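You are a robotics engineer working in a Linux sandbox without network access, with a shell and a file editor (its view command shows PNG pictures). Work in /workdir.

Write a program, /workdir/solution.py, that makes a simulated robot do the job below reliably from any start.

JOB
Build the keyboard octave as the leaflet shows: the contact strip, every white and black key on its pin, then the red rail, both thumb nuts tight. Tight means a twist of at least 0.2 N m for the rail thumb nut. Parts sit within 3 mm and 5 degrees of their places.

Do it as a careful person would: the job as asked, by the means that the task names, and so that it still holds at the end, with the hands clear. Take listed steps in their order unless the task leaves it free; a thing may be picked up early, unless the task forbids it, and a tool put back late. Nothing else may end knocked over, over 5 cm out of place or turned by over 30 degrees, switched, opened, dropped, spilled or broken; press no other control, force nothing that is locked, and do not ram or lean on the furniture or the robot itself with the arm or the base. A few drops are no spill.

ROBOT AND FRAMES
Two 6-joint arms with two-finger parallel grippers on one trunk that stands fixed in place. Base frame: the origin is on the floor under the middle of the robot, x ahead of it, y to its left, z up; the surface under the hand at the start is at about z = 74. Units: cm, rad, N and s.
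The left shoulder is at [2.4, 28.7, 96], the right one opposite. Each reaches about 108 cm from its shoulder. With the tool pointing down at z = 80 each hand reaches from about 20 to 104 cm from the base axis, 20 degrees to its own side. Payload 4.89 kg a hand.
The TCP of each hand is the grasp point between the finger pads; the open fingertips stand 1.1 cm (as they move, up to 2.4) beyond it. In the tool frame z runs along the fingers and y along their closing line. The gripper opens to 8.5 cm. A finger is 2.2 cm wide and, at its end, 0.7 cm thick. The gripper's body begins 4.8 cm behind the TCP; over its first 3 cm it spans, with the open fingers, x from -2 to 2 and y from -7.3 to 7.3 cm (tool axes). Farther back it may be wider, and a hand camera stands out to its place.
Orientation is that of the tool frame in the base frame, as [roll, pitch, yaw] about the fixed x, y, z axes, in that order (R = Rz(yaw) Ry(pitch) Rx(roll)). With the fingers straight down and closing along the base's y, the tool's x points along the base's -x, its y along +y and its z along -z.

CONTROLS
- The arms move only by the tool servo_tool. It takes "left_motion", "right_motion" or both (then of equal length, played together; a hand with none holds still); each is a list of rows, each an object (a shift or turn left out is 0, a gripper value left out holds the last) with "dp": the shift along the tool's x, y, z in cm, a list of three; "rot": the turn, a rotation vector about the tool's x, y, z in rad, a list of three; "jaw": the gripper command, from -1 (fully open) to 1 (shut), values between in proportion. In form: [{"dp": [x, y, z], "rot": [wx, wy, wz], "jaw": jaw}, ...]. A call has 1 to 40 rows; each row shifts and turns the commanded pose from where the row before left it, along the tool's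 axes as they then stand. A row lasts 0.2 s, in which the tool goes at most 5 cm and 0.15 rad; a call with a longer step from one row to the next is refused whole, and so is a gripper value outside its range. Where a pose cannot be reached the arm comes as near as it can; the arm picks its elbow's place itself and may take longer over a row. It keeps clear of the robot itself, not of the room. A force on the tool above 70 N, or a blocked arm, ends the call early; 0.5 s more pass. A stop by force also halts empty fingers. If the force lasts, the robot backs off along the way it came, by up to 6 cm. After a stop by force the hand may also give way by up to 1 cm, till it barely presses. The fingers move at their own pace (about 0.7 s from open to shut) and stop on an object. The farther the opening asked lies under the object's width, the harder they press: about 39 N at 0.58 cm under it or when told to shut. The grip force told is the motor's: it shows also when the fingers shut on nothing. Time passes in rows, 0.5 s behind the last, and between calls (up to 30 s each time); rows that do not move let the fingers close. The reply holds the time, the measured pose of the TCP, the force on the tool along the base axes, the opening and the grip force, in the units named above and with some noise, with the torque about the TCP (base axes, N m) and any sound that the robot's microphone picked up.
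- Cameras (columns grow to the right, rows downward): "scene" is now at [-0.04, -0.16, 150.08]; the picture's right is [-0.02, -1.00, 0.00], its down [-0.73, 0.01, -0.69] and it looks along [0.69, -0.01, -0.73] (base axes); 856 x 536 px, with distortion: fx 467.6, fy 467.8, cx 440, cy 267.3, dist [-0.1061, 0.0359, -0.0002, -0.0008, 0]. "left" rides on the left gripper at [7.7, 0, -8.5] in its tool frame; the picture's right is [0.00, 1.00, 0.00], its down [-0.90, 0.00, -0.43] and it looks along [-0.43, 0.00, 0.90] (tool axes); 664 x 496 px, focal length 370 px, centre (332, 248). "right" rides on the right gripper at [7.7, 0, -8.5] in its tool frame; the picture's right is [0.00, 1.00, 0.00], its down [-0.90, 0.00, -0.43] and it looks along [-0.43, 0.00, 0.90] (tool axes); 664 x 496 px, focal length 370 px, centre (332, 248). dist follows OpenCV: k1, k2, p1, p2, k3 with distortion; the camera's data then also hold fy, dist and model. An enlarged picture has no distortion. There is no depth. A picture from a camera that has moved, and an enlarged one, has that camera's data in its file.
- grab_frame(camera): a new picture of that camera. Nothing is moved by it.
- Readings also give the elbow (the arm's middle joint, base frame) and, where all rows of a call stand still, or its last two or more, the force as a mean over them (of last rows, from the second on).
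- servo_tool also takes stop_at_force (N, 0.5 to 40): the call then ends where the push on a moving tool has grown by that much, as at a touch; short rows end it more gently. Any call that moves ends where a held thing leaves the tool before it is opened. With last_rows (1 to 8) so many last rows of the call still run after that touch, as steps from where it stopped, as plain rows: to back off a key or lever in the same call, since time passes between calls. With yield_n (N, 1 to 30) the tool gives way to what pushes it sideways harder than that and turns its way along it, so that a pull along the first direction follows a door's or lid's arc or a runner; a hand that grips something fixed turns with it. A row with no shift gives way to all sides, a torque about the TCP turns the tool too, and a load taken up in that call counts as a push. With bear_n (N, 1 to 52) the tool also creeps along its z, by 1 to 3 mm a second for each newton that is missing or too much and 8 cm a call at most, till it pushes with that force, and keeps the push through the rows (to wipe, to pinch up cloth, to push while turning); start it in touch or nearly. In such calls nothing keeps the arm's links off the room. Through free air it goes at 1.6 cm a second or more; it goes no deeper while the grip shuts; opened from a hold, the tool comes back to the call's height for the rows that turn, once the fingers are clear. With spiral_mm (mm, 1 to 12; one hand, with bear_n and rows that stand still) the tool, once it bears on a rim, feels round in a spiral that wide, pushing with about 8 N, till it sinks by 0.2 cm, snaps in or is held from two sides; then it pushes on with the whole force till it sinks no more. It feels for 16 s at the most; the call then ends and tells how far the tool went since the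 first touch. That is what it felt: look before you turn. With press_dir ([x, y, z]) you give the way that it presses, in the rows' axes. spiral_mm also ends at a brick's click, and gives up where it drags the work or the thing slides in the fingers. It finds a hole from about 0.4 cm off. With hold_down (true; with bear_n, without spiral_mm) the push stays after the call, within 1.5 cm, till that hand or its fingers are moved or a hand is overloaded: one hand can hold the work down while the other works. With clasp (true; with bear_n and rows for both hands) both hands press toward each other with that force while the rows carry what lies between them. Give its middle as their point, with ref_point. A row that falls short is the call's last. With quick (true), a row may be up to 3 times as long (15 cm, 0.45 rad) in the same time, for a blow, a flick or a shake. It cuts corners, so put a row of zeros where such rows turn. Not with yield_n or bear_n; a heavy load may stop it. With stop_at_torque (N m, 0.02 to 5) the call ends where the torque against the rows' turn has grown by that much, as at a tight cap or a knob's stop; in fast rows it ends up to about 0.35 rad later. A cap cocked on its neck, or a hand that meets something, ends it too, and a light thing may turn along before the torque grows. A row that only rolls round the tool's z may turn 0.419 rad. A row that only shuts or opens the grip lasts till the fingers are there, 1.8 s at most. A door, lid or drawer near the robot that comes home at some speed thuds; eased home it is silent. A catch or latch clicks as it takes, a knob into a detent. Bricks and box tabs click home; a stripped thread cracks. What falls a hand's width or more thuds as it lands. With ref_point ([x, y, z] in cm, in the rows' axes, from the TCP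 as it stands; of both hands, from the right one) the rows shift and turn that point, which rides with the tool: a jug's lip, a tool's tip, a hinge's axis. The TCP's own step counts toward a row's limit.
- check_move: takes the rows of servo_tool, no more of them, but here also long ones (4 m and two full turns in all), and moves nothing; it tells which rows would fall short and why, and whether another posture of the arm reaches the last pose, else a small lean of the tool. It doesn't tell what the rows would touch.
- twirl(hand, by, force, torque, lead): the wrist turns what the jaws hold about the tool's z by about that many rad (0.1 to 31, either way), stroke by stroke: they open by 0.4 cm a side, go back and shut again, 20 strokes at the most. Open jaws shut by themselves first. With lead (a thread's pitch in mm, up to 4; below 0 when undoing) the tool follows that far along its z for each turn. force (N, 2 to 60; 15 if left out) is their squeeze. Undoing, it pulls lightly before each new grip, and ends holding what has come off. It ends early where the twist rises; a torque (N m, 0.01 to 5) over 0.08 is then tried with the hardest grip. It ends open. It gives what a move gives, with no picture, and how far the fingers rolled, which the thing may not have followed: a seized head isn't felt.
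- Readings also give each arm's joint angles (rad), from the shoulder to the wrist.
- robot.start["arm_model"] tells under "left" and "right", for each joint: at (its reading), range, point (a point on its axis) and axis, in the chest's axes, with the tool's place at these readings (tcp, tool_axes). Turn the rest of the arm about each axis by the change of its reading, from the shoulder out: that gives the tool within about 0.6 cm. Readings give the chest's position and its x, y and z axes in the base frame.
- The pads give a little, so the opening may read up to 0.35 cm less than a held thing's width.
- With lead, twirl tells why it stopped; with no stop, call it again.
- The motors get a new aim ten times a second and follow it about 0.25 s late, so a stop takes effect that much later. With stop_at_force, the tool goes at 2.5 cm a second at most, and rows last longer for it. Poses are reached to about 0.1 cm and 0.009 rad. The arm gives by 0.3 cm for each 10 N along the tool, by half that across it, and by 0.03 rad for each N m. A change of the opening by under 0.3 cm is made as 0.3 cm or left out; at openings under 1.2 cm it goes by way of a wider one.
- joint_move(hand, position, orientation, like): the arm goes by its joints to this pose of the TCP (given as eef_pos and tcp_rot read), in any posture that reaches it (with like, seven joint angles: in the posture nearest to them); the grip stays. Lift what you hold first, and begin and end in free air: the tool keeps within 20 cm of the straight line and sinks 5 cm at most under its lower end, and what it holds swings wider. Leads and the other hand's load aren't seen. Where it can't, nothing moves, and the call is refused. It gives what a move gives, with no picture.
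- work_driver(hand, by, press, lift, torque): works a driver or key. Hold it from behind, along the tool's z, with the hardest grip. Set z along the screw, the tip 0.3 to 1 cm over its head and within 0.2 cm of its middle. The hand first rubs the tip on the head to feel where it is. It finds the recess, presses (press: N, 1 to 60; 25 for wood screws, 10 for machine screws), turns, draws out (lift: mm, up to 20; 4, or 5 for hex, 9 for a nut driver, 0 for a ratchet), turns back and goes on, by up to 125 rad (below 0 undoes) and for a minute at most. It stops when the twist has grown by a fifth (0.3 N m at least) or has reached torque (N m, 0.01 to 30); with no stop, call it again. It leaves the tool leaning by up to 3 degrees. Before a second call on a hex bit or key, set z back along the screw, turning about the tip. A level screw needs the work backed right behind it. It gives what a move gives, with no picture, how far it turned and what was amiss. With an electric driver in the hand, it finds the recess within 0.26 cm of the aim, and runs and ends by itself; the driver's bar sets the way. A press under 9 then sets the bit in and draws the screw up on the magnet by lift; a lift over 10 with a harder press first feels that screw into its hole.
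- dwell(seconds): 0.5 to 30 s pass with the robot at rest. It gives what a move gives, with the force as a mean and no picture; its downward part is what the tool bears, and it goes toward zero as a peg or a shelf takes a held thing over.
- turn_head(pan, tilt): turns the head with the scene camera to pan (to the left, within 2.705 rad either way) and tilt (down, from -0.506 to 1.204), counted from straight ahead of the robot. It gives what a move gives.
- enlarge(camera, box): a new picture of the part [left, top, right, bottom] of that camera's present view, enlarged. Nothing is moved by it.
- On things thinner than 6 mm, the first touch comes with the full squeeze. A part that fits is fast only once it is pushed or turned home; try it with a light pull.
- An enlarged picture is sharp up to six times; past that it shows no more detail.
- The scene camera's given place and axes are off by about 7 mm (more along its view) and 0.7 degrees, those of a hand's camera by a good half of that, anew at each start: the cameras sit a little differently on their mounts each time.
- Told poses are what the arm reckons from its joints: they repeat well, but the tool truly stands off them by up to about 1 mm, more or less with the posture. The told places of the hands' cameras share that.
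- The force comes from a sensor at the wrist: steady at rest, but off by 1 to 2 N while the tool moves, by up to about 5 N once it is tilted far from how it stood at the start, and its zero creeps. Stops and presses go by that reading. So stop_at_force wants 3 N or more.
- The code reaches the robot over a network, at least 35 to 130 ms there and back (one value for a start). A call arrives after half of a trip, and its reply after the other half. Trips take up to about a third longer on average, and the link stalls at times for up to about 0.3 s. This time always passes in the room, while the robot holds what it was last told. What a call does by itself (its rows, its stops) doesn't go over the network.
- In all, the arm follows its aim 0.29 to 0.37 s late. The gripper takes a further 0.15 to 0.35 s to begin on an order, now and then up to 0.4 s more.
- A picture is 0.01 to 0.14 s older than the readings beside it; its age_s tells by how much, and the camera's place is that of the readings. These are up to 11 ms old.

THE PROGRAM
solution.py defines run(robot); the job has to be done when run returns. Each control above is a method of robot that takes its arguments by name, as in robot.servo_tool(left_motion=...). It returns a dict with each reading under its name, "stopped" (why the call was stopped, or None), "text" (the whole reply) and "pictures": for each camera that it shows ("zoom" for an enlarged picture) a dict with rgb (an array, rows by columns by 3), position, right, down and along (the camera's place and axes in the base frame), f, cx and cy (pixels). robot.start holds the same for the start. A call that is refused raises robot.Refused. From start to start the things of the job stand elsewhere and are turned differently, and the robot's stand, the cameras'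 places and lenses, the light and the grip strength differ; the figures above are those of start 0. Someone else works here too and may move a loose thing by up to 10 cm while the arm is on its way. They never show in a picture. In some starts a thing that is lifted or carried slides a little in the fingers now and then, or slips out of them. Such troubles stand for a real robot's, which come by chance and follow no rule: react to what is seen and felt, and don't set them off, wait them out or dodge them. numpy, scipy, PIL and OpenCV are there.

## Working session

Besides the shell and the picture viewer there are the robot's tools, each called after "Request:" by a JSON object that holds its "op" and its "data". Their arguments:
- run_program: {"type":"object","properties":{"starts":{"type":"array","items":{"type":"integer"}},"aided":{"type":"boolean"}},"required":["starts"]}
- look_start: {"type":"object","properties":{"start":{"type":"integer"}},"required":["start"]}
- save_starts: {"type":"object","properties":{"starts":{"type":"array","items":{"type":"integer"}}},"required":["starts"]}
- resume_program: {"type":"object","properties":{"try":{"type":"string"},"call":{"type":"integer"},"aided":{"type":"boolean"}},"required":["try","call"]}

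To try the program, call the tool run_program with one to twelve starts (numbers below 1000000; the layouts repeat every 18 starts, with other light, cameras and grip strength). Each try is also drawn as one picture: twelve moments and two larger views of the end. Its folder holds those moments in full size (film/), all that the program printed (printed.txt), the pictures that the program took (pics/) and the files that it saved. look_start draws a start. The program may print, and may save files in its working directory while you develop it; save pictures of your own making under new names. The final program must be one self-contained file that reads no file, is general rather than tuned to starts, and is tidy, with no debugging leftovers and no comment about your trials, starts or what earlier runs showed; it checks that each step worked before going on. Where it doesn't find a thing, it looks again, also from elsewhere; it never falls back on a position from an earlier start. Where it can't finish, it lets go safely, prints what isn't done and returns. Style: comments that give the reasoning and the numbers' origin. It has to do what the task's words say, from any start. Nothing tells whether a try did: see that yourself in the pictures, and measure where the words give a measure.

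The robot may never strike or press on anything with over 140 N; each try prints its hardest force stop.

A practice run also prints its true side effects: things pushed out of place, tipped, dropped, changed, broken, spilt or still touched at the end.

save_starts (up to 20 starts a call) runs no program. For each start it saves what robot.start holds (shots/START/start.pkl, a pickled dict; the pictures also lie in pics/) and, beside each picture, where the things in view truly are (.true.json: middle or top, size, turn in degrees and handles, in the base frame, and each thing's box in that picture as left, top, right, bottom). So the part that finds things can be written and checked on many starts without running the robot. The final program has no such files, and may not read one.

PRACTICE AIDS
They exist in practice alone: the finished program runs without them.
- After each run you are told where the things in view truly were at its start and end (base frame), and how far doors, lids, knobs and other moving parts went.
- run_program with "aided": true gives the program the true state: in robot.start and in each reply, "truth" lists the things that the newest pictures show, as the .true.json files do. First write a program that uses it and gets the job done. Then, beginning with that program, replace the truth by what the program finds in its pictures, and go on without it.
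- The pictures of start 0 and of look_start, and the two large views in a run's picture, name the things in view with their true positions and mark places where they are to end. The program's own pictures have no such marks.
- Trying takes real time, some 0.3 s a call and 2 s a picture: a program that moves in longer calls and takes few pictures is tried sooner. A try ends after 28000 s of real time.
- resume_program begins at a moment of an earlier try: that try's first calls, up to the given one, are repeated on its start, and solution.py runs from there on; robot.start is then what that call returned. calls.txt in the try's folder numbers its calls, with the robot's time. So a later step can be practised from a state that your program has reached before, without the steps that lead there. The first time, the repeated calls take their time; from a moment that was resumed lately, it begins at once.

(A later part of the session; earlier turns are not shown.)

Request:
{"op": "run_program", "data": {"starts": [91,102,104,105,97,93], "aided": true}}

```text
start 91: the program ran to its end; ended at 70 s after 57 calls; force stops 0; side effects: none; picture: runs/011_start91/film.png
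truly, at the start (base frame, cm): contact strip middle [85.0, 39.5, 76.6], turned -90.0 degrees; red hinge rail middle [91.0, 39.5, 76.5], turned -90.0 degrees; right notched white key middle [72.0, 47.5, 76.0], turned -87.0 degrees; twice notched white key middle [72.0, -8.5, 76.0], turned -92.0 degrees; left notched white key middle [72.0, 31.0, 76.0], turned -93.0 degrees; right notched white key middle [72.0, -14.0, 76.0], turned -88.0 degrees; twice notched white key middle [72.0, 42.0, 76.0], turned -92.0 degrees; twice notched white key middle [57.8, 5.1, 75.0], turned 78.0 degrees; left notched white key middle [72.0, 36.5, 76.0], turned -88.0 degrees; loose black key middle [75.4, -1.7, 76.5], turned -68.0 degrees; loose black key middle [91.5, -4.0, 76.5], turned 135.0 degrees; loose black key middle [87.5, -25.1, 76.6], turned 11.0 degrees; loose black key middle [94.0, -22.1, 76.5], turned -164.0 degrees; loose black key middle [76.8, -28.2, 75.4], turned -71.0 degrees; rail thumb nut middle [69.0, -20.5, 75.7], turned -90.0 degrees; rail thumb nut middle [76.0, -20.5, 75.7], turned -90.0 degrees
truly, at the end (base frame, cm): contact strip middle [85.0, 39.5, 76.6], turned -90.0 degrees; red hinge rail middle [91.0, 39.5, 76.5], turned -90.0 degrees; right notched white key middle [72.0, 47.5, 76.0], turned -87.0 degrees; twice notched white key middle [72.0, -8.5, 76.0], turned -92.0 degrees; left notched white key middle [72.0, 31.0, 76.0], turned -93.0 degrees; right notched white key middle [72.0, -14.0, 76.0], turned -88.0 degrees; twice notched white key middle [72.0, 42.0, 76.0], turned -92.0 degrees; twice notched white key middle [57.8, 5.1, 75.0], turned 78.0 degrees; left notched white key middle [72.0, 36.5, 76.0], turned -88.0 degrees;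 loose black key middle [75.4, -1.7, 76.5], turned -68.0 degrees; loose black key middle [91.5, -4.0, 76.5], turned 135.0 degrees; loose black key middle [87.5, -25.1, 76.6], turned 11.0 degrees; loose black key middle [94.0, -22.1, 76.5], turned -164.0 degrees; rail thumb nut middle [69.0, -20.5, 75.7], turned -90.0 degrees; rail thumb nut middle [76.0, -20.5, 75.7], turned -90.0 degrees; keyboard parts board middle [79.0, 14.0, 75.0], turned -90.0 degrees

start 102: the program ran to its end; ended at 85 s after 65 calls; force stops 0; side effects: none; picture: runs/011_start102/film.png
truly, at the start (base frame, cm): contact strip middle [85.0, 24.5, 76.6], turned -90.0 degrees; red hinge rail middle [91.0, 24.5, 76.5], turned -90.0 degrees; right notched white key middle [72.0, 32.5, 76.0], turned -87.0 degrees; twice notched white key middle [72.0, -23.5, 76.0], turned -92.0 degrees; left notched white key middle [58.3, -5.8, 75.6], turned -48.0 degrees; right notched white key middle [72.0, -29.0, 76.0], turned -88.0 degrees; twice notched white key middle [72.0, 27.0, 76.0], turned -92.0 degrees; twice notched white key middle [66.9, -17.6, 76.0], turned -84.0 degrees; left notched white key middle [58.8, 14.9, 75.1], turned -92.0 degrees; loose black key middle [89.4, -16.7, 76.5], turned -85.0 degrees; loose black key middle [88.5, -22.0, 76.5], turned -92.0 degrees; loose black key middle [88.5, -26.5, 76.5], turned -89.0 degrees; loose black key middle [93.9, -36.8, 76.5], turned 155.0 degrees; loose black key middle [88.5, -44.7, 75.4], turned 92.0 degrees; rail thumb nut middle [69.0, -35.5, 75.7], turned -90.0 degrees; rail thumb nut middle [76.0, -35.5, 75.7], turned -90.0 degrees
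truly, at the end (base frame, cm): contact strip middle [85.0, 24.5, 76.6], turned -90.0 degrees; red hinge rail middle [91.0, 24.5, 76.5], turned -90.0 degrees; right notched white key middle [72.0, 32.5, 76.0], turned -87.0 degrees; twice notched white key middle [72.0, -23.5, 76.0], turned -92.0 degrees; left notched white key middle [58.3, -5.8, 75.6], turned -48.0 degrees; right notched white key middle [72.0, -29.0, 76.0], turned -88.0 degrees; twice notched white key middle [72.0, 27.0, 76.0], turned -92.0 degrees; twice notched white key middle [66.9, -17.6, 76.0], turned -84.0 degrees; left notched white key middle [58.8, 14.9, 75.1], turned -92.0 degrees; loose black key middle [89.4, -16.7, 76.5], turned -85.0 degrees; loose black key middle [88.5, -22.0, 76.5], turned -92.0 degrees; loose black key middle [88.5, -26.5, 76.5], turned -89.0 degrees; loose black key middle [93.9, -36.8, 76.5], turned 155.0 degrees; loose black key middle [88.5, -44.7, 75.4], turned 92.0 degrees; rail thumb nut middle [69.0, -35.5, 75.7], turned -90.0 degrees; rail thumb nut middle [76.0, -35.5, 75.7], turned -90.0 degrees

start 104: the program ran to its end; ended at 76 s after 61 calls; force stops 0; side effects: none; picture: runs/011_start104/film.png
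truly, at the start (base frame, cm): contact strip middle [90.0, 24.5, 76.6], turned -90.0 degrees; red hinge rail middle [96.0, 24.5, 76.5], turned -90.0 degrees; right notched white key middle [77.0, 32.5, 76.0], turned -87.0 degrees; twice notched white key middle [77.0, -23.5, 76.0], turned -92.0 degrees; left notched white key middle [65.8, 3.4, 75.8], turned 63.0 degrees; right notched white key middle [77.0, -29.0, 76.0], turned -88.0 degrees; twice notched white key middle [77.0, 27.0, 76.0], turned -92.0 degrees; twice notched white key middle [68.0, -12.6, 76.0], turned 116.0 degrees; left notched white key middle [77.0, 21.5, 76.0], turned -88.0 degrees; loose black key middle [103.2, -29.4, 76.2], turned 66.0 degrees; loose black key middle [93.5, -22.0, 76.5], turned -92.0 degrees; loose black key middle [103.1, -9.1, 74.6], turned 158.0 degrees; loose black key middle [89.2, -43.8, 75.4], turned 118.0 degrees; loose black key middle [91.4, -30.5, 76.5], turned 158.0 degrees; rail thumb nut middle [74.0, -35.5, 75.7], turned -90.0 degrees; rail thumb nut middle [81.0, -35.5, 75.7], turned -90.0 degrees
truly, at the end (base frame, cm): contact strip middle [90.0, 24.5, 76.6], turned -90.0 degrees; red hinge rail middle [96.0, 24.5, 76.5], turned -90.0 degrees; right notched white key middle [77.0, 32.5, 76.0], turned -87.0 degrees; twice notched white key middle [77.0, -23.5, 76.0], turned -92.0 degrees; left notched white key middle [65.8, 3.4, 75.8], turned 63.0 degrees; right notched white key middle [77.0, -29.0, 76.0], turned -88.0 degrees; twice notched white key middle [77.0, 27.0, 76.0], turned -92.0 degrees; twice notched white key middle [68.0, -12.6, 76.0], turned 116.0 degrees; left notched white key middle [77.0, 21.5, 76.0], turned -88.0 degrees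; loose black key middle [103.2, -29.4, 76.2], turned 66.0 degrees; loose black key middle [93.5, -22.0, 76.5], turned -92.0 degrees; loose black key middle [103.1, -9.1, 74.6], turned 158.0 degrees; loose black key middle [91.4, -30.5, 76.5], turned 158.0 degrees; keyboard octave leaflet middle [117.7, 1.7, 87.3], turned -96.0 degrees; keyboard chassis middle [86.0, -1.0, 77.9], turned -90.0 degrees; keyboard parts board middle [84.0, -1.0, 75.0], turned -90.0 degrees

start 105: the program ran to its end; ended at 75 s after 61 calls; force stops 0; side effects: none; picture: runs/011_start105/film.png
truly, at the start (base frame, cm): contact strip middle [85.0, 34.5, 76.6], turned -90.0 degrees; red hinge rail middle [91.0, 34.5, 76.5], turned -90.0 degrees; right notched white key middle [72.0, 42.5, 76.0], turned -87.0 degrees; twice notched white key middle [72.0, -13.5, 76.0], turned -92.0 degrees; left notched white key middle [97.0, 37.5, 75.6], turned -171.0 degrees; right notched white key middle [72.0, -19.0, 76.0], turned -88.0 degrees; twice notched white key middle [72.0, 37.0, 76.0], turned -92.0 degrees; twice notched white key middle [60.2, 4.3, 75.8], turned -121.0 degrees; left notched white key middle [72.0, 31.5, 76.0], turned -88.0 degrees; loose black key middle [97.3, -28.3, 75.4], turned 2.0 degrees; loose black key middle [98.2, -5.4, 74.6], turned 2.0 degrees; loose black key middle [61.2, -14.5, 75.4], turned -180.0 degrees; loose black key middle [89.1, -5.4, 76.5], turned -83.0 degrees; loose black key middle [90.3, -33.7, 75.4], turned 117.0 degrees; rail thumb nut middle [69.0, -25.5, 75.7], turned -90.0 degrees; rail thumb nut middle [76.0, -25.5, 75.7], turned -90.0 degrees
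truly, at the end (base frame, cm): contact strip middle [85.0, 34.5, 76.6], turned -90.0 degrees; red hinge rail middle [91.0, 34.5, 76.5], turned -90.0 degrees; right notched white key middle [72.0, 42.5, 76.0], turned -87.0 degrees; twice notched white key middle [72.0, -13.5, 76.0], turned -92.0 degrees; left notched white key middle [97.0, 37.5, 75.6], turned -171.0 degrees; right notched white key middle [72.0, -19.0, 76.0], turned -88.0 degrees; twice notched white key middle [72.0, 37.0, 76.0], turned -92.0 degrees; twice notched white key middle [60.2, 4.3, 75.8], turned -121.0 degrees; left notched white key middle [72.0, 31.5, 76.0], turned -88.0 degrees; loose black key middle [97.3, -28.3, 75.4], turned 2.0 degrees; loose black key middle [98.2, -5.4, 74.6], turned 2.0 degrees; loose black key middle [61.2, -14.5, 75.4], turned -180.0 degrees; loose black key middle [89.1, -5.4, 76.5], turned -83.0 degrees; loose black key middle [90.3, -33.7, 75.4], turned 117.0 degrees; rail thumb nut middle [69.0, -25.5, 75.7], turned -90.0 degrees; rail thumb nut middle [76.0, -25.5, 75.7], turned -90.0 degrees

start 97: the program ran to its end; ended at 76 s after 61 calls; force stops 0; side effects: none; picture: runs/011_start97/film.png
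truly, at the start (base frame, cm): contact strip middle [85.0, 24.5, 76.6], turned -90.0 degrees; red hinge rail middle [91.0, 24.5, 76.5], turned -90.0 degrees; right notched white key middle [72.0, 32.5, 76.0], turned -87.0 degrees; twice notched white key middle [72.0, -23.5, 76.0], turned -92.0 degrees; left notched white key middle [57.5, -0.7, 75.0], turned 70.0 degrees; right notched white key middle [72.0, -29.0, 76.0], turned -88.0 degrees; twice notched white key middle [72.0, 27.0, 76.0], turned -92.0 degrees; twice notched white key middle [69.2, -16.1, 76.0], turned 95.0 degrees; left notched white key middle [72.0, 21.5, 76.0], turned -88.0 degrees; loose black key middle [90.5, -39.9, 76.5], turned 102.0 degrees; loose black key middle [86.5, -20.0, 76.5], turned 90.0 degrees; loose black key middle [97.8, -8.7, 75.4], turned 174.0 degrees; loose black key middle [91.7, -33.7, 76.5], turned 105.0 degrees; loose black key middle [89.5, -27.9, 76.5], turned 88.0 degrees; rail thumb nut middle [69.0, -35.5, 75.7], turned -90.0 degrees; rail thumb nut middle [76.0, -35.5, 75.7], turned -90.0 degrees
truly, at the end (base frame, cm): contact strip middle [85.0, 24.5, 76.6], turned -90.0 degrees; red hinge rail middle [91.0, 24.5, 76.5], turned -90.0 degrees; right notched white key middle [72.0, 32.5, 76.0], turned -87.0 degrees; twice notched white key middle [72.0, -23.5, 76.0], turned -92.0 degrees; left notched white key middle [57.5, -0.7, 75.0], turned 70.0 degrees; twice notched white key middle [72.0, 27.0, 76.0], turned -92.0 degrees; twice notched white key middle [69.2, -16.1, 76.0], turned 95.0 degrees; left notched white key middle [72.0, 21.5, 76.0], turned -88.0 degrees; loose black key middle [86.5, -20.0, 76.5], turned 90.0 degrees; loose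 black key middle [97.8, -8.7, 75.4], turned 174.0 degrees; loose black key middle [91.7, -33.7, 76.5], turned 105.0 degrees; loose black key middle [89.5, -27.9, 76.5], turned 88.0 degrees; keyboard octave leaflet middle [112.1, 3.2, 87.3], turned -96.0 degrees; keyboard chassis middle [81.0, -1.0, 77.9], turned -90.0 degrees; keyboard parts board middle [79.0, -1.0, 75.0], turned -90.0 degrees; teal t-shirt middle [119.2, -39.7, 78.4], its own corners (two of the hem, then the upper outer ends) [[109.8, -40.5, 74.3], [120.2, -37.9, 74.2], [111.1, -52.6, 75.2], [112.3, -33.8, 74.1]], the middle of its top edge [130.2, -42.9, 74.5], 12% lying open

start 93: the program ran to its end; ended at 69 s after 57 calls; force stops 0; side effects: none; picture: runs/011_start93/film.png
truly, at the start (base frame, cm): contact strip middle [85.0, 29.5, 76.6], turned -90.0 degrees; red hinge rail middle [91.0, 29.5, 76.5], turned -90.0 degrees; right notched white key middle [72.0, 37.5, 76.0], turned -87.0 degrees; twice notched white key middle [72.0, -18.5, 76.0], turned -92.0 degrees; left notched white key middle [59.8, 10.9, 75.7], turned -118.0 degrees; right notched white key middle [72.0, -24.0, 76.0], turned -88.0 degrees; twice notched white key middle [72.0, 32.0, 76.0], turned -92.0 degrees; twice notched white key middle [72.0, -13.0, 76.0], turned -87.0 degrees; left notched white key middle [72.0, 26.5, 76.0], turned -88.0 degrees; loose black key middle [66.0, -5.9, 76.5], turned 129.0 degrees; loose black key middle [90.2, -20.9, 76.5], turned -41.0 degrees; loose black key middle [98.3, -22.6, 74.6], turned 4.0 degrees; loose black key middle [95.1, -34.2, 76.5], turned -118.0 degrees; loose black key middle [88.4, -40.8, 74.6], turned 1.0 degrees; rail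 thumb nut middle [69.0, -30.5, 75.7], turned -90.0 degrees; rail thumb nut middle [76.0, -30.5, 75.7], turned -90.0 degrees
truly, at the end (base frame, cm): contact strip middle [85.0, 29.5, 76.6], turned -90.0 degrees; red hinge rail middle [91.0, 29.5, 76.5], turned -90.0 degrees; right notched white key middle [72.0, 37.5, 76.0], turned -87.0 degrees; twice notched white key middle [72.0, -18.5, 76.0], turned -92.0 degrees; left notched white key middle [59.8, 10.9, 75.7], turned -118.0 degrees; right notched white key middle [72.0, -24.0, 76.0], turned -88.0 degrees; twice notched white key middle [72.0, 32.0, 76.0], turned -92.0 degrees; twice notched white key middle [72.0, -13.0, 76.0], turned -87.0 degrees; left notched white key middle [72.0, 26.5, 76.0], turned -88.0 degrees; loose black key middle [66.0, -5.9, 76.5], turned 129.0 degrees; loose black key middle [90.2, -20.9, 76.5], turned -41.0 degrees; loose black key middle [98.3, -22.6, 74.6], turned 4.0 degrees; loose black key middle [95.1, -34.2, 76.5], turned -118.0 degrees; loose black key middle [88.4, -40.8, 74.6], turned 1.0 degrees; rail thumb nut middle [69.0, -30.5, 75.7], turned -90.0 degrees; rail thumb nut middle [76.0, -30.5, 75.7], turned -90.0 degrees
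```

```bash
cd /workdir; ls; wc -l src/*.py dev/*.py; cat src/10_geom.py src/20_shapes.py
```

```text
dev
pics
runs
shots
solution.py
src
start0
   76 src/10_geom.py
  151 src/20_shapes.py
  115 src/30_arm.py
  159 src/40_vision.py
  129 src/45_find.py
  117 src/50_bench.py
   49 dev/base0.py
   35 dev/collect.py
   40 dev/collect2.py
    7 dev/data.py
   16 dev/ex1.py
   47 dev/ex2.py
   36 dev/ex3.py
   20 dev/ex4.py
   19 dev/kin0.py
   29 dev/lib.py
   16 dev/meas0.py
   26 dev/meas1.py
   36 dev/meas2.py
   44 dev/meas3.py
   22 dev/meas4.py
   14 dev/meas5.py
    1 dev/model.py
   18 dev/mont.py
  105 dev/mtools.py
   26 dev/t_board.py
   12 dev/t_cal.py
   27 dev/t_col.py
   25 dev/t_find.py
   12 dev/t_hand.py
   34 dev/t_id.py
    9 dev/t_x.py
   14 dev/tkin.py
    1 dev/tmp.py
    8 dev/zoomat.py
 1495 total
import itertools
from dataclasses import dataclass
from functools import lru_cache

import cv2
import numpy as np
from numpy.linalg import inv, norm
from scipy.optimize import least_squares
from scipy.spatial import ConvexHull
from scipy.spatial.transform import Rotation


class Trouble(Exception):
    """A step did not work out; the caller looks again or gives up."""


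# ----------------------------------------------------------------------------
# Poses are 4 x 4 matrices; lengths are in cm and angles in rad.
# ----------------------------------------------------------------------------

def rigid(shift=(0, 0, 0), turn=(0, 0, 0)):
    pose = np.eye(4)
    pose[:3, :3] = cv2.Rodrigues(np.array(turn, float))[0]
    pose[:3, 3] = shift
    return pose


def rot_x(angle):
    return rigid(turn=(angle, 0, 0))


def rot_y(angle):
    return rigid(turn=(0, angle, 0))


def rot_z(angle):
    return rigid(turn=(0, 0, angle))


def raised(pose, height):
    return rigid((0, 0, height)) @ pose


def carry(pose, points):
    return np.asarray(points) @ pose[:3, :3].T + pose[:3, 3]


def rotvec(pose):
    return Rotation.from_matrix(pose[:3, :3]).as_rotvec()


def shifted(pose, change):
    """The pose after a shift and a turn (six numbers) in its own axes."""
    return pose @ rigid(change[:3], change[3:])


def difference(pose, other):
    """Shift and turn from one pose to another, in the axes of the first."""
    change = inv(pose) @ other
    return np.r_[change[:3, 3], rotvec(change)]


def heading(pose):
    return np.arctan2(pose[1, 0], pose[0, 0])


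def wrap(angle):
    return (angle + np.pi) % (2 * np.pi) - np.pi


def unit(vector):
    return vector / np.maximum(norm(vector, axis=-1, keepdims=True), 1e-9)


DOWN = rot_y(np.pi)     # fingers down, closing along y, camera on the robot's side


# ----------------------------------------------------------------------------
# Shapes. One model of each thing serves for fitting it to pictures, for
# telling what it hides, and for keeping clear of it.
# ----------------------------------------------------------------------------

def box(x, y, z):
    return np.array(list(itertools.product(x, y, z)), float)


def circle(x, y, z, radius, sides=16):
    angle = np.arange(sides) * 2 * np.pi / sides
    return np.c_[x + radius * np.cos(angle), y + radius * np.sin(angle), np.full(sides, z)]


def peg(x, y, heights, radius, sides=8):
    return np.vstack([circle(x, y, z, radius, sides) for z in heights])


class Shape:
    """A union of convex solids, each given by its corners. Marks are outlines
    on a level face (a hole, a pocket), as (corners, +1 on top or -1 beneath)."""

    def __init__(self, solids, marks=(), spacing=0.3):
        self.solids = solids
        planes, edges = [], []
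        for corners in solids:
            hull = ConvexHull(corners)
            faces = np.unique(hull.equations.round(6) + 0.0, axis=0)
            planes.append(faces)
            on = abs(corners @ faces[:, :3].T + faces[:, 3]) < 1e-3
            for a, b in itertools.combinations(range(len(faces)), 2):
                ends = corners[on[:, a] & on[:, b]]
                if len(ends) == 2:
                    edges.append((*ends, faces[a, :3], faces[b, :3]))
        for ring, side in marks:
            face = np.array([0, 0, side])
            edges += [(a, b, face, face) for a, b in zip(ring, np.roll(ring, 1, 0))]
        self.planes = np.vstack(planes)
        self.first = np.cumsum([0] + [len(p) for p in planes[:-1]])
        rows = []
        for a, b, face, other in edges:
            count = int(np.ceil(norm(b - a) / spacing))
            rows += [np.r_[a + (b - a) * (i + 0.5) / count, (b - a) / count, face, other] for i in range(count)]
        points, steps, faces, others = np.split(np.array(rows), 4, axis=1)
        # Where another solid covers one of its two faces, an edge is only a seam.
        self.is_mark = (faces == others).all(1)
        real = self.is_mark | ((self.gap(points + 0.02 * faces - 0.005 * others) > 0)
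                               & (self.gap(points + 0.02 * others - 0.005 * faces) > 0))
        self.points, self.steps, self.faces, self.others, self.is_mark = (
            a[real] for a in (points, steps, faces, others, self.is_mark))
        self.corners = np.vstack(solids)
        self.middle = (self.corners.min(0) + self.corners.max(0)) / 2
        self.radius = norm(self.corners - self.middle, axis=1).max()

    def gap(self, points):
        """About how far each point lies outside the shape (inside: below zero)."""
        beyond = self.planes[:, :3] @ points.T + self.planes[:, 3:]
        return np.maximum.reduceat(beyond, self.first).min(0)

    def hides(self, points, eye):
        """Whether the line from each point to the eye passes through the shape."""
        start = self.planes[:, :3] @ points.T + self.planes[:, 3:] + 0.02
        rate = (self.planes[:, :3] @ eye + self.planes[:, 3])[:, None] + 0.02 - start
        crossing = -start / np.where(abs(rate) < 1e-9, 1e-9, rate)
        enters = np.maximum.reduceat(np.where(rate <= -1e-9, crossing, 0).clip(0), self.first)
        leaves = np.minimum.reduceat(np.where(rate > -1e-9, crossing, 1).clip(None, 1), self.first)
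        return (enters < leaves).any(0)


@dataclass(eq=False)
class Body:
    shape: Shape
    pose: np.ndarray

    @property
    def middle(self):
        return carry(self.pose, self.shape.middle)

    def gap(self, other):
        """The least distance between two bodies, to within the spacing of their edge points."""
        apart = norm(self.middle - other.middle) - self.shape.radius - other.shape.radius
        if apart > 3:
            return apart
        between = inv(self.pose) @ other.pose
        return min(self.shape.gap(carry(between, other.shape.points)).min(),
                   other.shape.gap(carry(inv(between), self.shape.points)).min())


# All sizes below were measured in the hand cameras' pictures. A part's frame
# lies in the middle of its underside, with x along it, toward a key's hole.

def through_hole(x, top, radius):
    return [(circle(x, 0, top, radius, 10), 1), (circle(x, 0, 0, radius, 10), -1)]


def white_key(right, left):
    """The head is hollow underneath; the tail is notched to 0.55 from the middle."""
    pocket = np.array([(-7.25, -0.85, 0), (-2.75, -0.85, 0), (-2.75, 0.85, 0), (-7.25, 0.85, 0)])
    return Shape([box((-7.5, -2.5), (-1.1, 1.1), (0, 1.8)), box((-2.5, 7.5), (-right, left), (0, 1.8))],
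                 through_hole(6.5, 1.8, 0.19) + [(pocket, -1)])


RIGHT_NOTCHED, TWICE_NOTCHED, LEFT_NOTCHED = white_key(0.55, 1.1), white_key(0.55, 0.55), white_key(1.1, 0.55)
BLACK_KEY = Shape([box((-5.05, 5.05), (-0.55, 0.55), (0, 1.8)),
                   np.r_[box((-5.05, 2.5), (-0.55, 0.55), [1.8]), box((-4.61, 2.5), (-0.47, 0.47), [2.9])]],
                  through_hole(4.06, 1.8, 0.2))
STRIP = Shape([box((-9.5, 9.5), (-1, 1), (0, 0.35)), box((-8.06, 8.06), (-0.97, 0.97), (0.35, 0.5))],
              through_hole(-8.8, 0.35, 0.26) + through_hole(8.8, 0.35, 0.26))
RAIL = Shape([box((-11, 11), (-1.1, 1.1), (0, 0.9))], through_hole(-10, 0.9, 0.35) + through_hole(10, 0.9, 0.35))
NUT = Shape([peg(0, 0, (0, 1.3), 1.28, 24)], through_hole(0, 1.3, 0.34))

# The chassis' frame lies in the middle of its plate's top, with x toward the
# pins and y toward the low notes. Pins stand half a white key's pitch apart.
PLATE_THICKNESS, PIN_X, PIN_PITCH, POST = 0.6, 6.43, 1.175, (6.45, 10.0)
CHASSIS = Shape(
    [box((-8, 8), (-11.45, 11.45), (-PLATE_THICKNESS, 0)),
     box((5.27, 7.75), (-8.26, 8.26), (0, 0.96)),                   # bar that carries the pins
     box((-2.22, -1.44), (-8.26, 8.26), (0, 1.0))]                  # bar that the keys rest on
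    + [box((-6.39, -5.45), (y - 0.77, y + 0.77), (0, 2.41)) for y in np.arange(-6, 7, 2) * PIN_PITCH]
    + [peg(PIN_X, k * PIN_PITCH, (0.96, 2.6), 0.16) for k in range(-6, 7) if k != 1]
    + [solid for side in (-1, 1) for solid in (
        peg(1.69, 8.8 * side, (0, 1.35), 0.16),                     # pin for the strip
        peg(POST[0], POST[1] * side, (0, 2.85), 0.69, 16),
        peg(POST[0], POST[1] * side, (2.85, 4.9), 0.3))], spacing=0.4)

FULL_OPEN = 8.5
# The hand camera's nominal place in the tool frame (columns: right, down, along).
CAMERA = rigid((7.7, 0, -8.5), (0, -np.radians(25.5), 0)) @ rot_z(np.pi / 2)


def tip_reach(opening):
    """How far the fingertips stand beyond the TCP. They swing on links 5.7 cm
    long, from 1.1 cm when open to 2.4 cm when nearly shut."""
    return np.sqrt(5.7 ** 2 - (opening / 2 - 0.6) ** 2) - 3.3


@lru_cache(maxsize=None)
def hand_shape(opening):
    """Pads, pad carriers, finger links and body in the tool frame."""
    inner, tip = opening / 2, tip_reach(opening)
    sections = [(1.1, [(inner, tip), (inner + 0.7, tip), (inner + 0.7, tip - 3.75), (inner, tip - 3.75)]),
                (1.1, [(inner + 0.5, tip - 0.63), (inner + 1.15, tip - 0.63), (inner + 1.4, tip - 1.15),
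                       (inner + 1.5, tip - 3.75), (inner + 0.5, tip - 3.75)]),
                (1.4, [(inner + 1.4, tip - 3.4), (inner + 3.1, tip - 4.7), (max(6.3, inner + 3.1), -5.8),
                       (6.5, -8.5), (2, -8.5)]),
                (2.0, [(inner, tip - 3.9), (inner + 1.4, tip - 3.9), (2.2, -8.5), (0.6, -8.5)])]
    solids = [np.array([(x, side * y, z) for y, z in outline for x in (-half, half)])
              for half, outline in sections for side in (-1, 1)]
    return Shape(solids + [peg(0, 0, (-26, -7.8), 4.8)], spacing=0.6)
```

```bash
cd /workdir; cat src/30_arm.py src/40_vision.py
```

```text
# ----------------------------------------------------------------------------
# Arms
# ----------------------------------------------------------------------------

def jaw_order(opening):
    return float(np.clip(1 - 2 * opening / FULL_OPEN, -1, 1))


class Arm:
    """One arm: its reach, its moves and the true place of its camera."""

    def __init__(self, robot, name):
        self.robot, self.name = robot, name
        self.side = 1 if name == "left" else -1
        self.mount = np.eye(4)          # told camera frame -> true camera frame
        self.note(robot.start)
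        model = robot.start["arm_model"][name]
        point, axis = np.array(model["point"]), np.array(model["axis"])
        flat = lambda a, b: norm(np.cross(point[b] - point[a], axis[1]))
        self.shoulder = point[0] + robot.start["chest position"]
        self.stretch = flat(1, 3) + flat(3, 4)              # upper arm plus forearm
        self.offset = (point[5] - point[0]) @ axis[1]       # wrist beside the arm's plane
        self.wrist_link = abs((point[6] - point[5]) @ axis[5])
        wrist = point[5] + axis[5] * ((point[6] - point[5]) @ axis[5])
        self.hand_link = norm(model["tcp"] - wrist)

    def note(self, reply):
        self.reply = reply
        self.pose = rigid(reply[self.name + "_eef_pos"],
                          Rotation.from_euler("xyz", reply[self.name + "_tcp_rot"]).as_rotvec())
        self.opening = reply[self.name + "_grip_width"]
        return reply

    def posture(self, pose):
        """Closed-form wrist geometry for a tool pose: the spare reach, the
        last joint's angle, and the two wrist points."""
        wrist = pose[:3, 3] - self.hand_link * pose[:3, 2]
        out = wrist - self.shoulder
        span = max(np.hypot(out[0], out[1]), abs(self.offset) + 1)
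        pan = np.arctan2(out[1], out[0]) - np.arcsin(self.offset / span)
        across = np.array([-np.sin(pan), np.cos(pan), 0])
        link = unit(np.cross(pose[:3, 2], across))
        forearm_end = wrist - self.wrist_link * link
        spare = self.stretch - norm(np.cross(forearm_end - self.shoulder, across))
        roll = np.arctan2(link @ pose[:3, 1], -link @ pose[:3, 0])
        return spare, roll, wrist, forearm_end

    def reaches(self, *poses, spare=0.8):
        """The elbow keeps a little bend and the last joint stays 0.15 rad off its stop."""
        return all(s > spare and abs(roll) < 2.9 for s, roll, _, _ in map(self.posture, poses))

    def radial(self, point):
        """The horizontal direction from the shoulder to a point, as an angle."""
        return np.arctan2(point[1] - self.shoulder[1], point[0] - self.shoulder[0])

    def path(self, start, goal, step, turn):
        """Poses along a straight line. The roll about the tool's z is taken
        the way round that does not run into the last joint's stop."""
        roll = self.posture(goal)[1] - self.posture(start)[1]
        swing = rotvec(goal @ rot_z(-roll) @ inv(start))
        shift = goal[:3, 3] - start[:3, 3]
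        angle = norm(swing + roll * unit(start[:3, 2] + goal[:3, 2]))
        count = max(1, int(np.ceil(max(norm(shift) / step, angle / turn))))
        poses = []
        for part in np.arange(1, count + 1) / count:
            pose = rigid(turn=swing * part) @ start @ rot_z(roll * part)
            pose[:3, 3] = start[:3, 3] + shift * part
            poses.append(pose)
        return poses

    def play(self, poses, opening=None, rest=0, **options):
        """Send the poses as rows; True if the last call was stopped early."""
        rows, last = [], self.pose
        for pose in poses:
            change = inv(last) @ pose
            rows.append({"dp": change[:3, 3].tolist(), "rot": rotvec(change).tolist()})
            last = pose
        rows += [{"dp": [0, 0, 0]} for _ in range(rest)]
        if opening is not None:
            rows[0]["jaw"] = jaw_order(opening)
        for first in range(0, len(rows), 40):
            motion = {self.name + "_motion": rows[first:first + 40]}
            if self.note(self.robot.servo_tool(**motion, **options))["stopped"]:
                return True
        return False

    def move(self, *goals, opening=None, step=4.5, turn=0.14, rest=1):
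        """Go through the goals in free air."""
        poses = []
        for goal in goals:
            poses += self.path(poses[-1] if poses else self.pose, goal, step, turn)
        stopped = self.play(poses, opening, rest)
        if stopped or norm(self.pose[:3, 3] - goals[-1][:3, 3]) > 1.0:
            raise Trouble(f"the {self.name} arm did not arrive: {self.reply['stopped']}")

    def feel(self, goal, force, step=0.5):
        """Go toward the goal until something is touched; True if it was."""
        return self.play(self.path(self.pose, goal, step, 0.05), stop_at_force=force)

    def set_jaws(self, opening):
        self.note(self.robot.servo_tool(**{self.name + "_motion": [{"jaw": jaw_order(opening)}]}))

    def viewpoint(self, target, distance=24.0, yaw=None, aside=0.0, lean=0.0):
        """A tool pose that shows the target 11 degrees above the picture's middle,
        clear of the fingers, and by the angle aside to its right. The tool leans
        outward as far as the reach needs; None if that is not enough."""
        radial = self.radial(target)
        ray = carry(CAMERA, distance * unit(np.array([np.tan(aside), -0.2, 1])))
        for outward in np.arange(lean, 0.8, 0.05):
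            pose = rot_z(radial) @ rot_y(-outward) @ rot_z(0 if yaw is None else yaw - radial) @ DOWN
            pose[:3, 3] = target - carry(pose, ray)
            if self.reaches(pose):
                return pose
        return None


# ----------------------------------------------------------------------------
# Vision. Colour templates propose where parts lie; their shapes are then fitted
# to the edges in one or more pictures, which gives poses to about half a mm.
# ----------------------------------------------------------------------------

USUAL_MAT = (4.4, 4.7, 4.9)     # the mat's log colour at the cameras' usual exposure
FAINT, STRONG = 0.035, 0.2      # contrast per pixel: just above the grain, and a plain edge


class View:
    """A picture without distortion, and the hands that may stand in its way.
    The camera's mount is a Body, so that a fit can correct it like any other."""

    def __init__(self, picture, mount, hands=()):
        axes = np.column_stack([picture["right"], picture["down"], picture["along"]])
        self.told = rigid(picture["position"], Rotation.from_matrix(axes).as_rotvec())
        self.mount, self.hands = mount, list(hands)
        self.focal = picture["f"]
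        self.centre = np.array([picture["cx"], picture["cy"]]) - 0.5    # pixel middles are whole numbers
        self.size = np.array(picture["rgb"].shape[1::-1])
        # In logarithms a contrast is the same in any light; the 25 keeps the grain of dark areas down.
        self.image = cv2.GaussianBlur(np.log(picture["rgb"].astype(np.float32) + 25), (0, 0), 0.7)
        # Colours are counted from the blue mat's, which takes out exposure and colour cast.
        sample = self.image[::4, ::4].reshape(-1, 3)
        mat = sample[(sample[:, 2] - sample[:, 0] > 0.25) & (sample[:, 2] > sample[:, 1] + 0.05)]
        self.image -= np.median(mat, 0) if len(mat) > 200 else np.float32(USUAL_MAT)

    @property
    def pose(self):
        return self.told @ self.mount.pose

    def project(self, points):
        seen = carry(inv(self.pose), points)
        return seen[..., :2] / np.maximum(seen[..., 2:], 0.1) * self.focal + self.centre

    def colours(self, pixels):
        pixels = pixels.astype(np.float32)
        return cv2.remap(self.image, pixels[..., 0], pixels[..., 1], cv2.INTER_LINEAR,
                         borderMode=cv2.BORDER_REPLICATE)

    def sees(self, points, bodies=()):
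        pixels = self.project(points)
        seen = ((pixels > 3) & (pixels < self.size - 4)).all(1)
        for body in [*self.hands, *bodies]:
            back = inv(body.pose)
            local, eye = carry(back, points[seen]), carry(back, self.pose[:3, 3])
            # Only lines that pass through the body's bounding sphere need the exact test.
            near = norm(np.cross(unit(local - eye), body.shape.middle - eye), axis=1) < body.shape.radius
            if near.any():
                seen[np.flatnonzero(seen)[near]] = ~body.shape.hides(local[near], eye)
        return seen


class Outline:
    """The edges of a body that a view shows."""

    def __init__(self, view, body, others=()):
        self.view, self.body, shape = view, body, body.shape
        toward = carry(inv(body.pose), view.pose[:3, 3]) - shape.points
        front, other_front = (toward * shape.faces).sum(1) > 0, (toward * shape.others).sum(1) > 0
        rim = front != other_front
        crease = front & other_front & (shape.is_mark | ((shape.faces * shape.others).sum(1) < 0.6))
        chosen = np.flatnonzero(rim | crease)
        chosen = chosen[view.sees(carry(body.pose, shape.points[chosen]), [body, *others])]
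        self.points, self.steps = shape.points[chosen], shape.steps[chosen]
        self.outward = (shape.faces + shape.others)[chosen]
        self.is_rim, self.is_mark = rim[chosen], shape.is_mark[chosen]

    def measure(self, reach):
        """The contrast across each edge point, in half pixels out to the reach
        on both sides, and how the point shifts with the body's and the camera's pose."""
        view, pose = self.view, self.body.pose
        self.pixels = view.project(carry(pose, self.points))
        along = view.project(carry(pose, self.points + self.steps)) - self.pixels
        self.length, along = norm(along, axis=1), unit(along)
        across = along[:, ::-1] * [1, -1]
        outward = view.project(carry(pose, self.points + 0.1 * self.outward)) - self.pixels
        across *= np.where((across * outward).sum(1) < 0, -1, 1)[:, None]
        line = self.pixels[:, None] + np.arange(-reach - 1, reach + 1.1, 0.5)[:, None] * across[:, None]
        width = np.minimum(self.length / 3, 1.5)[:, None, None] * along[:, None]
        self.profile = sum(view.colours(line + k * width) for k in (-1, 0, 1)) / 3
        self.contrast = norm(self.profile[:, 2:] - self.profile[:, :-2], axis=2)

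        relative = inv(view.pose) @ pose
        seen = carry(relative, self.points)
        slope = np.c_[across, -(across * seen[:, :2]).sum(1) / seen[:, 2]] * view.focal / seen[:, 2:]
        own = slope @ relative[:3, :3]
        self.by_body = np.c_[own, np.cross(self.points, own)]
        self.by_mount = -np.c_[slope, np.cross(seen, slope)]
        return self

    def offsets(self, reach):
        """Pixels from each edge point to the best edge near it, and that edge's weight."""
        contrast = self.measure(reach).contrast
        before, here, after = contrast[:, :-2], contrast[:, 1:-1], contrast[:, 2:]
        distance = np.arange(-reach, reach + 0.1, 0.5)
        merit = ((here >= before) & (here > after) & (here > FAINT)) * np.minimum(here, STRONG)
        best = np.arange(len(here)), (merit * np.exp(-0.5 * (distance / (0.6 * reach)) ** 2)).argmax(1)
        bend = np.minimum(before[best] - 2 * here[best] + after[best], -1e-6)
        offset = distance[best[1]] + 0.25 * np.clip((before[best] - after[best]) / bend, -1, 1)
        return offset, merit[best] / STRONG * np.minimum(self.length / 3, 1)


def outlines(views, bodies, others=()):
    found = [Outline(view, body, [b for b in [*bodies, *others] if b is not body])
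             for view in views for body in bodies]
    return [outline for outline in found if len(outline.points)]


def fit(views, slack, others=(), reaches=(6, 4, 3, 2, 2)):
    """Shift bodies (and camera mounts) until their edges lie on the pictures'.
    slack maps each to the uncertainty of its present pose: 3 shifts, 3 turns."""
    column = {body: slice(6 * i, 6 * i + 6) for i, body in enumerate(slack)}
    expected = {body: body.pose for body in slack}
    stiffness = np.concatenate(list(slack.values())) ** -2.0
    for turn, reach in enumerate(reaches):
        if turn % 3 == 0:
            lines = outlines(views, [body for body in slack if body.shape], others)
        if not lines:
            return
        slopes, offsets, weights = [], [], []
        for line in lines:
            offset, weight = line.offsets(reach)
            slope = np.zeros((len(offset), len(stiffness)))
            slope[:, column[line.body]] = line.by_body
            if line.view.mount in column:
                slope[:, column[line.view.mount]] = line.by_mount
            slopes.append(slope), offsets.append(offset), weights.append(weight)
        slope, offset, weight = map(np.concatenate, (slopes, offsets, weights))
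        drift = np.concatenate([difference(expected[body], body.pose) for body in slack])
        change = np.zeros(len(stiffness))
        for _ in range(5):      # reweighted least squares: stray edges count ever less
            weighted = slope.T * weight / (1 + ((slope @ change - offset) / (0.3 * reach)) ** 2)
            change = np.linalg.solve(weighted @ slope + np.diag(stiffness), weighted @ offset - stiffness * drift)
        for body in slack:
            body.pose = shifted(body.pose, change[column[body]])


def snap(views, body, motions, others=()):
    """Give the body the one of these small motions (rows of shift and turn in
    its own axes) that puts most of its outline on edges."""
    total = np.zeros(len(motions))
    for line in outlines(views, [body], others):
        shifts = line.measure(1).by_body @ motions.T
        reach = int(np.clip(abs(shifts).max(), 2, 60))
        contrast = cv2.dilate(np.minimum(line.measure(reach).contrast, STRONG), np.ones((1, 5)))
        index = np.clip(np.rint(2 * (shifts + reach)).astype(int) + 1, 0, contrast.shape[1] - 1)
        total += (line.length * np.where(line.is_rim | line.is_mark, 1, 0.4)) @ np.take_along_axis(contrast, index, 1)
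    body.pose = shifted(body.pose, motions[total.argmax()])


def level_motions(pose, along, across, turn, steps=(13, 9, 7)):
    """A grid of level shifts and turns about the vertical, in the pose's axes."""
    up = pose[2, :3]
    side = unit(np.cross(up, [1, 0, 0]))
    grid = box(*(np.linspace(-span, span, n) for span, n in zip((along, across, turn), steps)))
    return np.c_[grid[:, :2] @ [np.cross(side, up), side], grid[:, 2:] * up]
```

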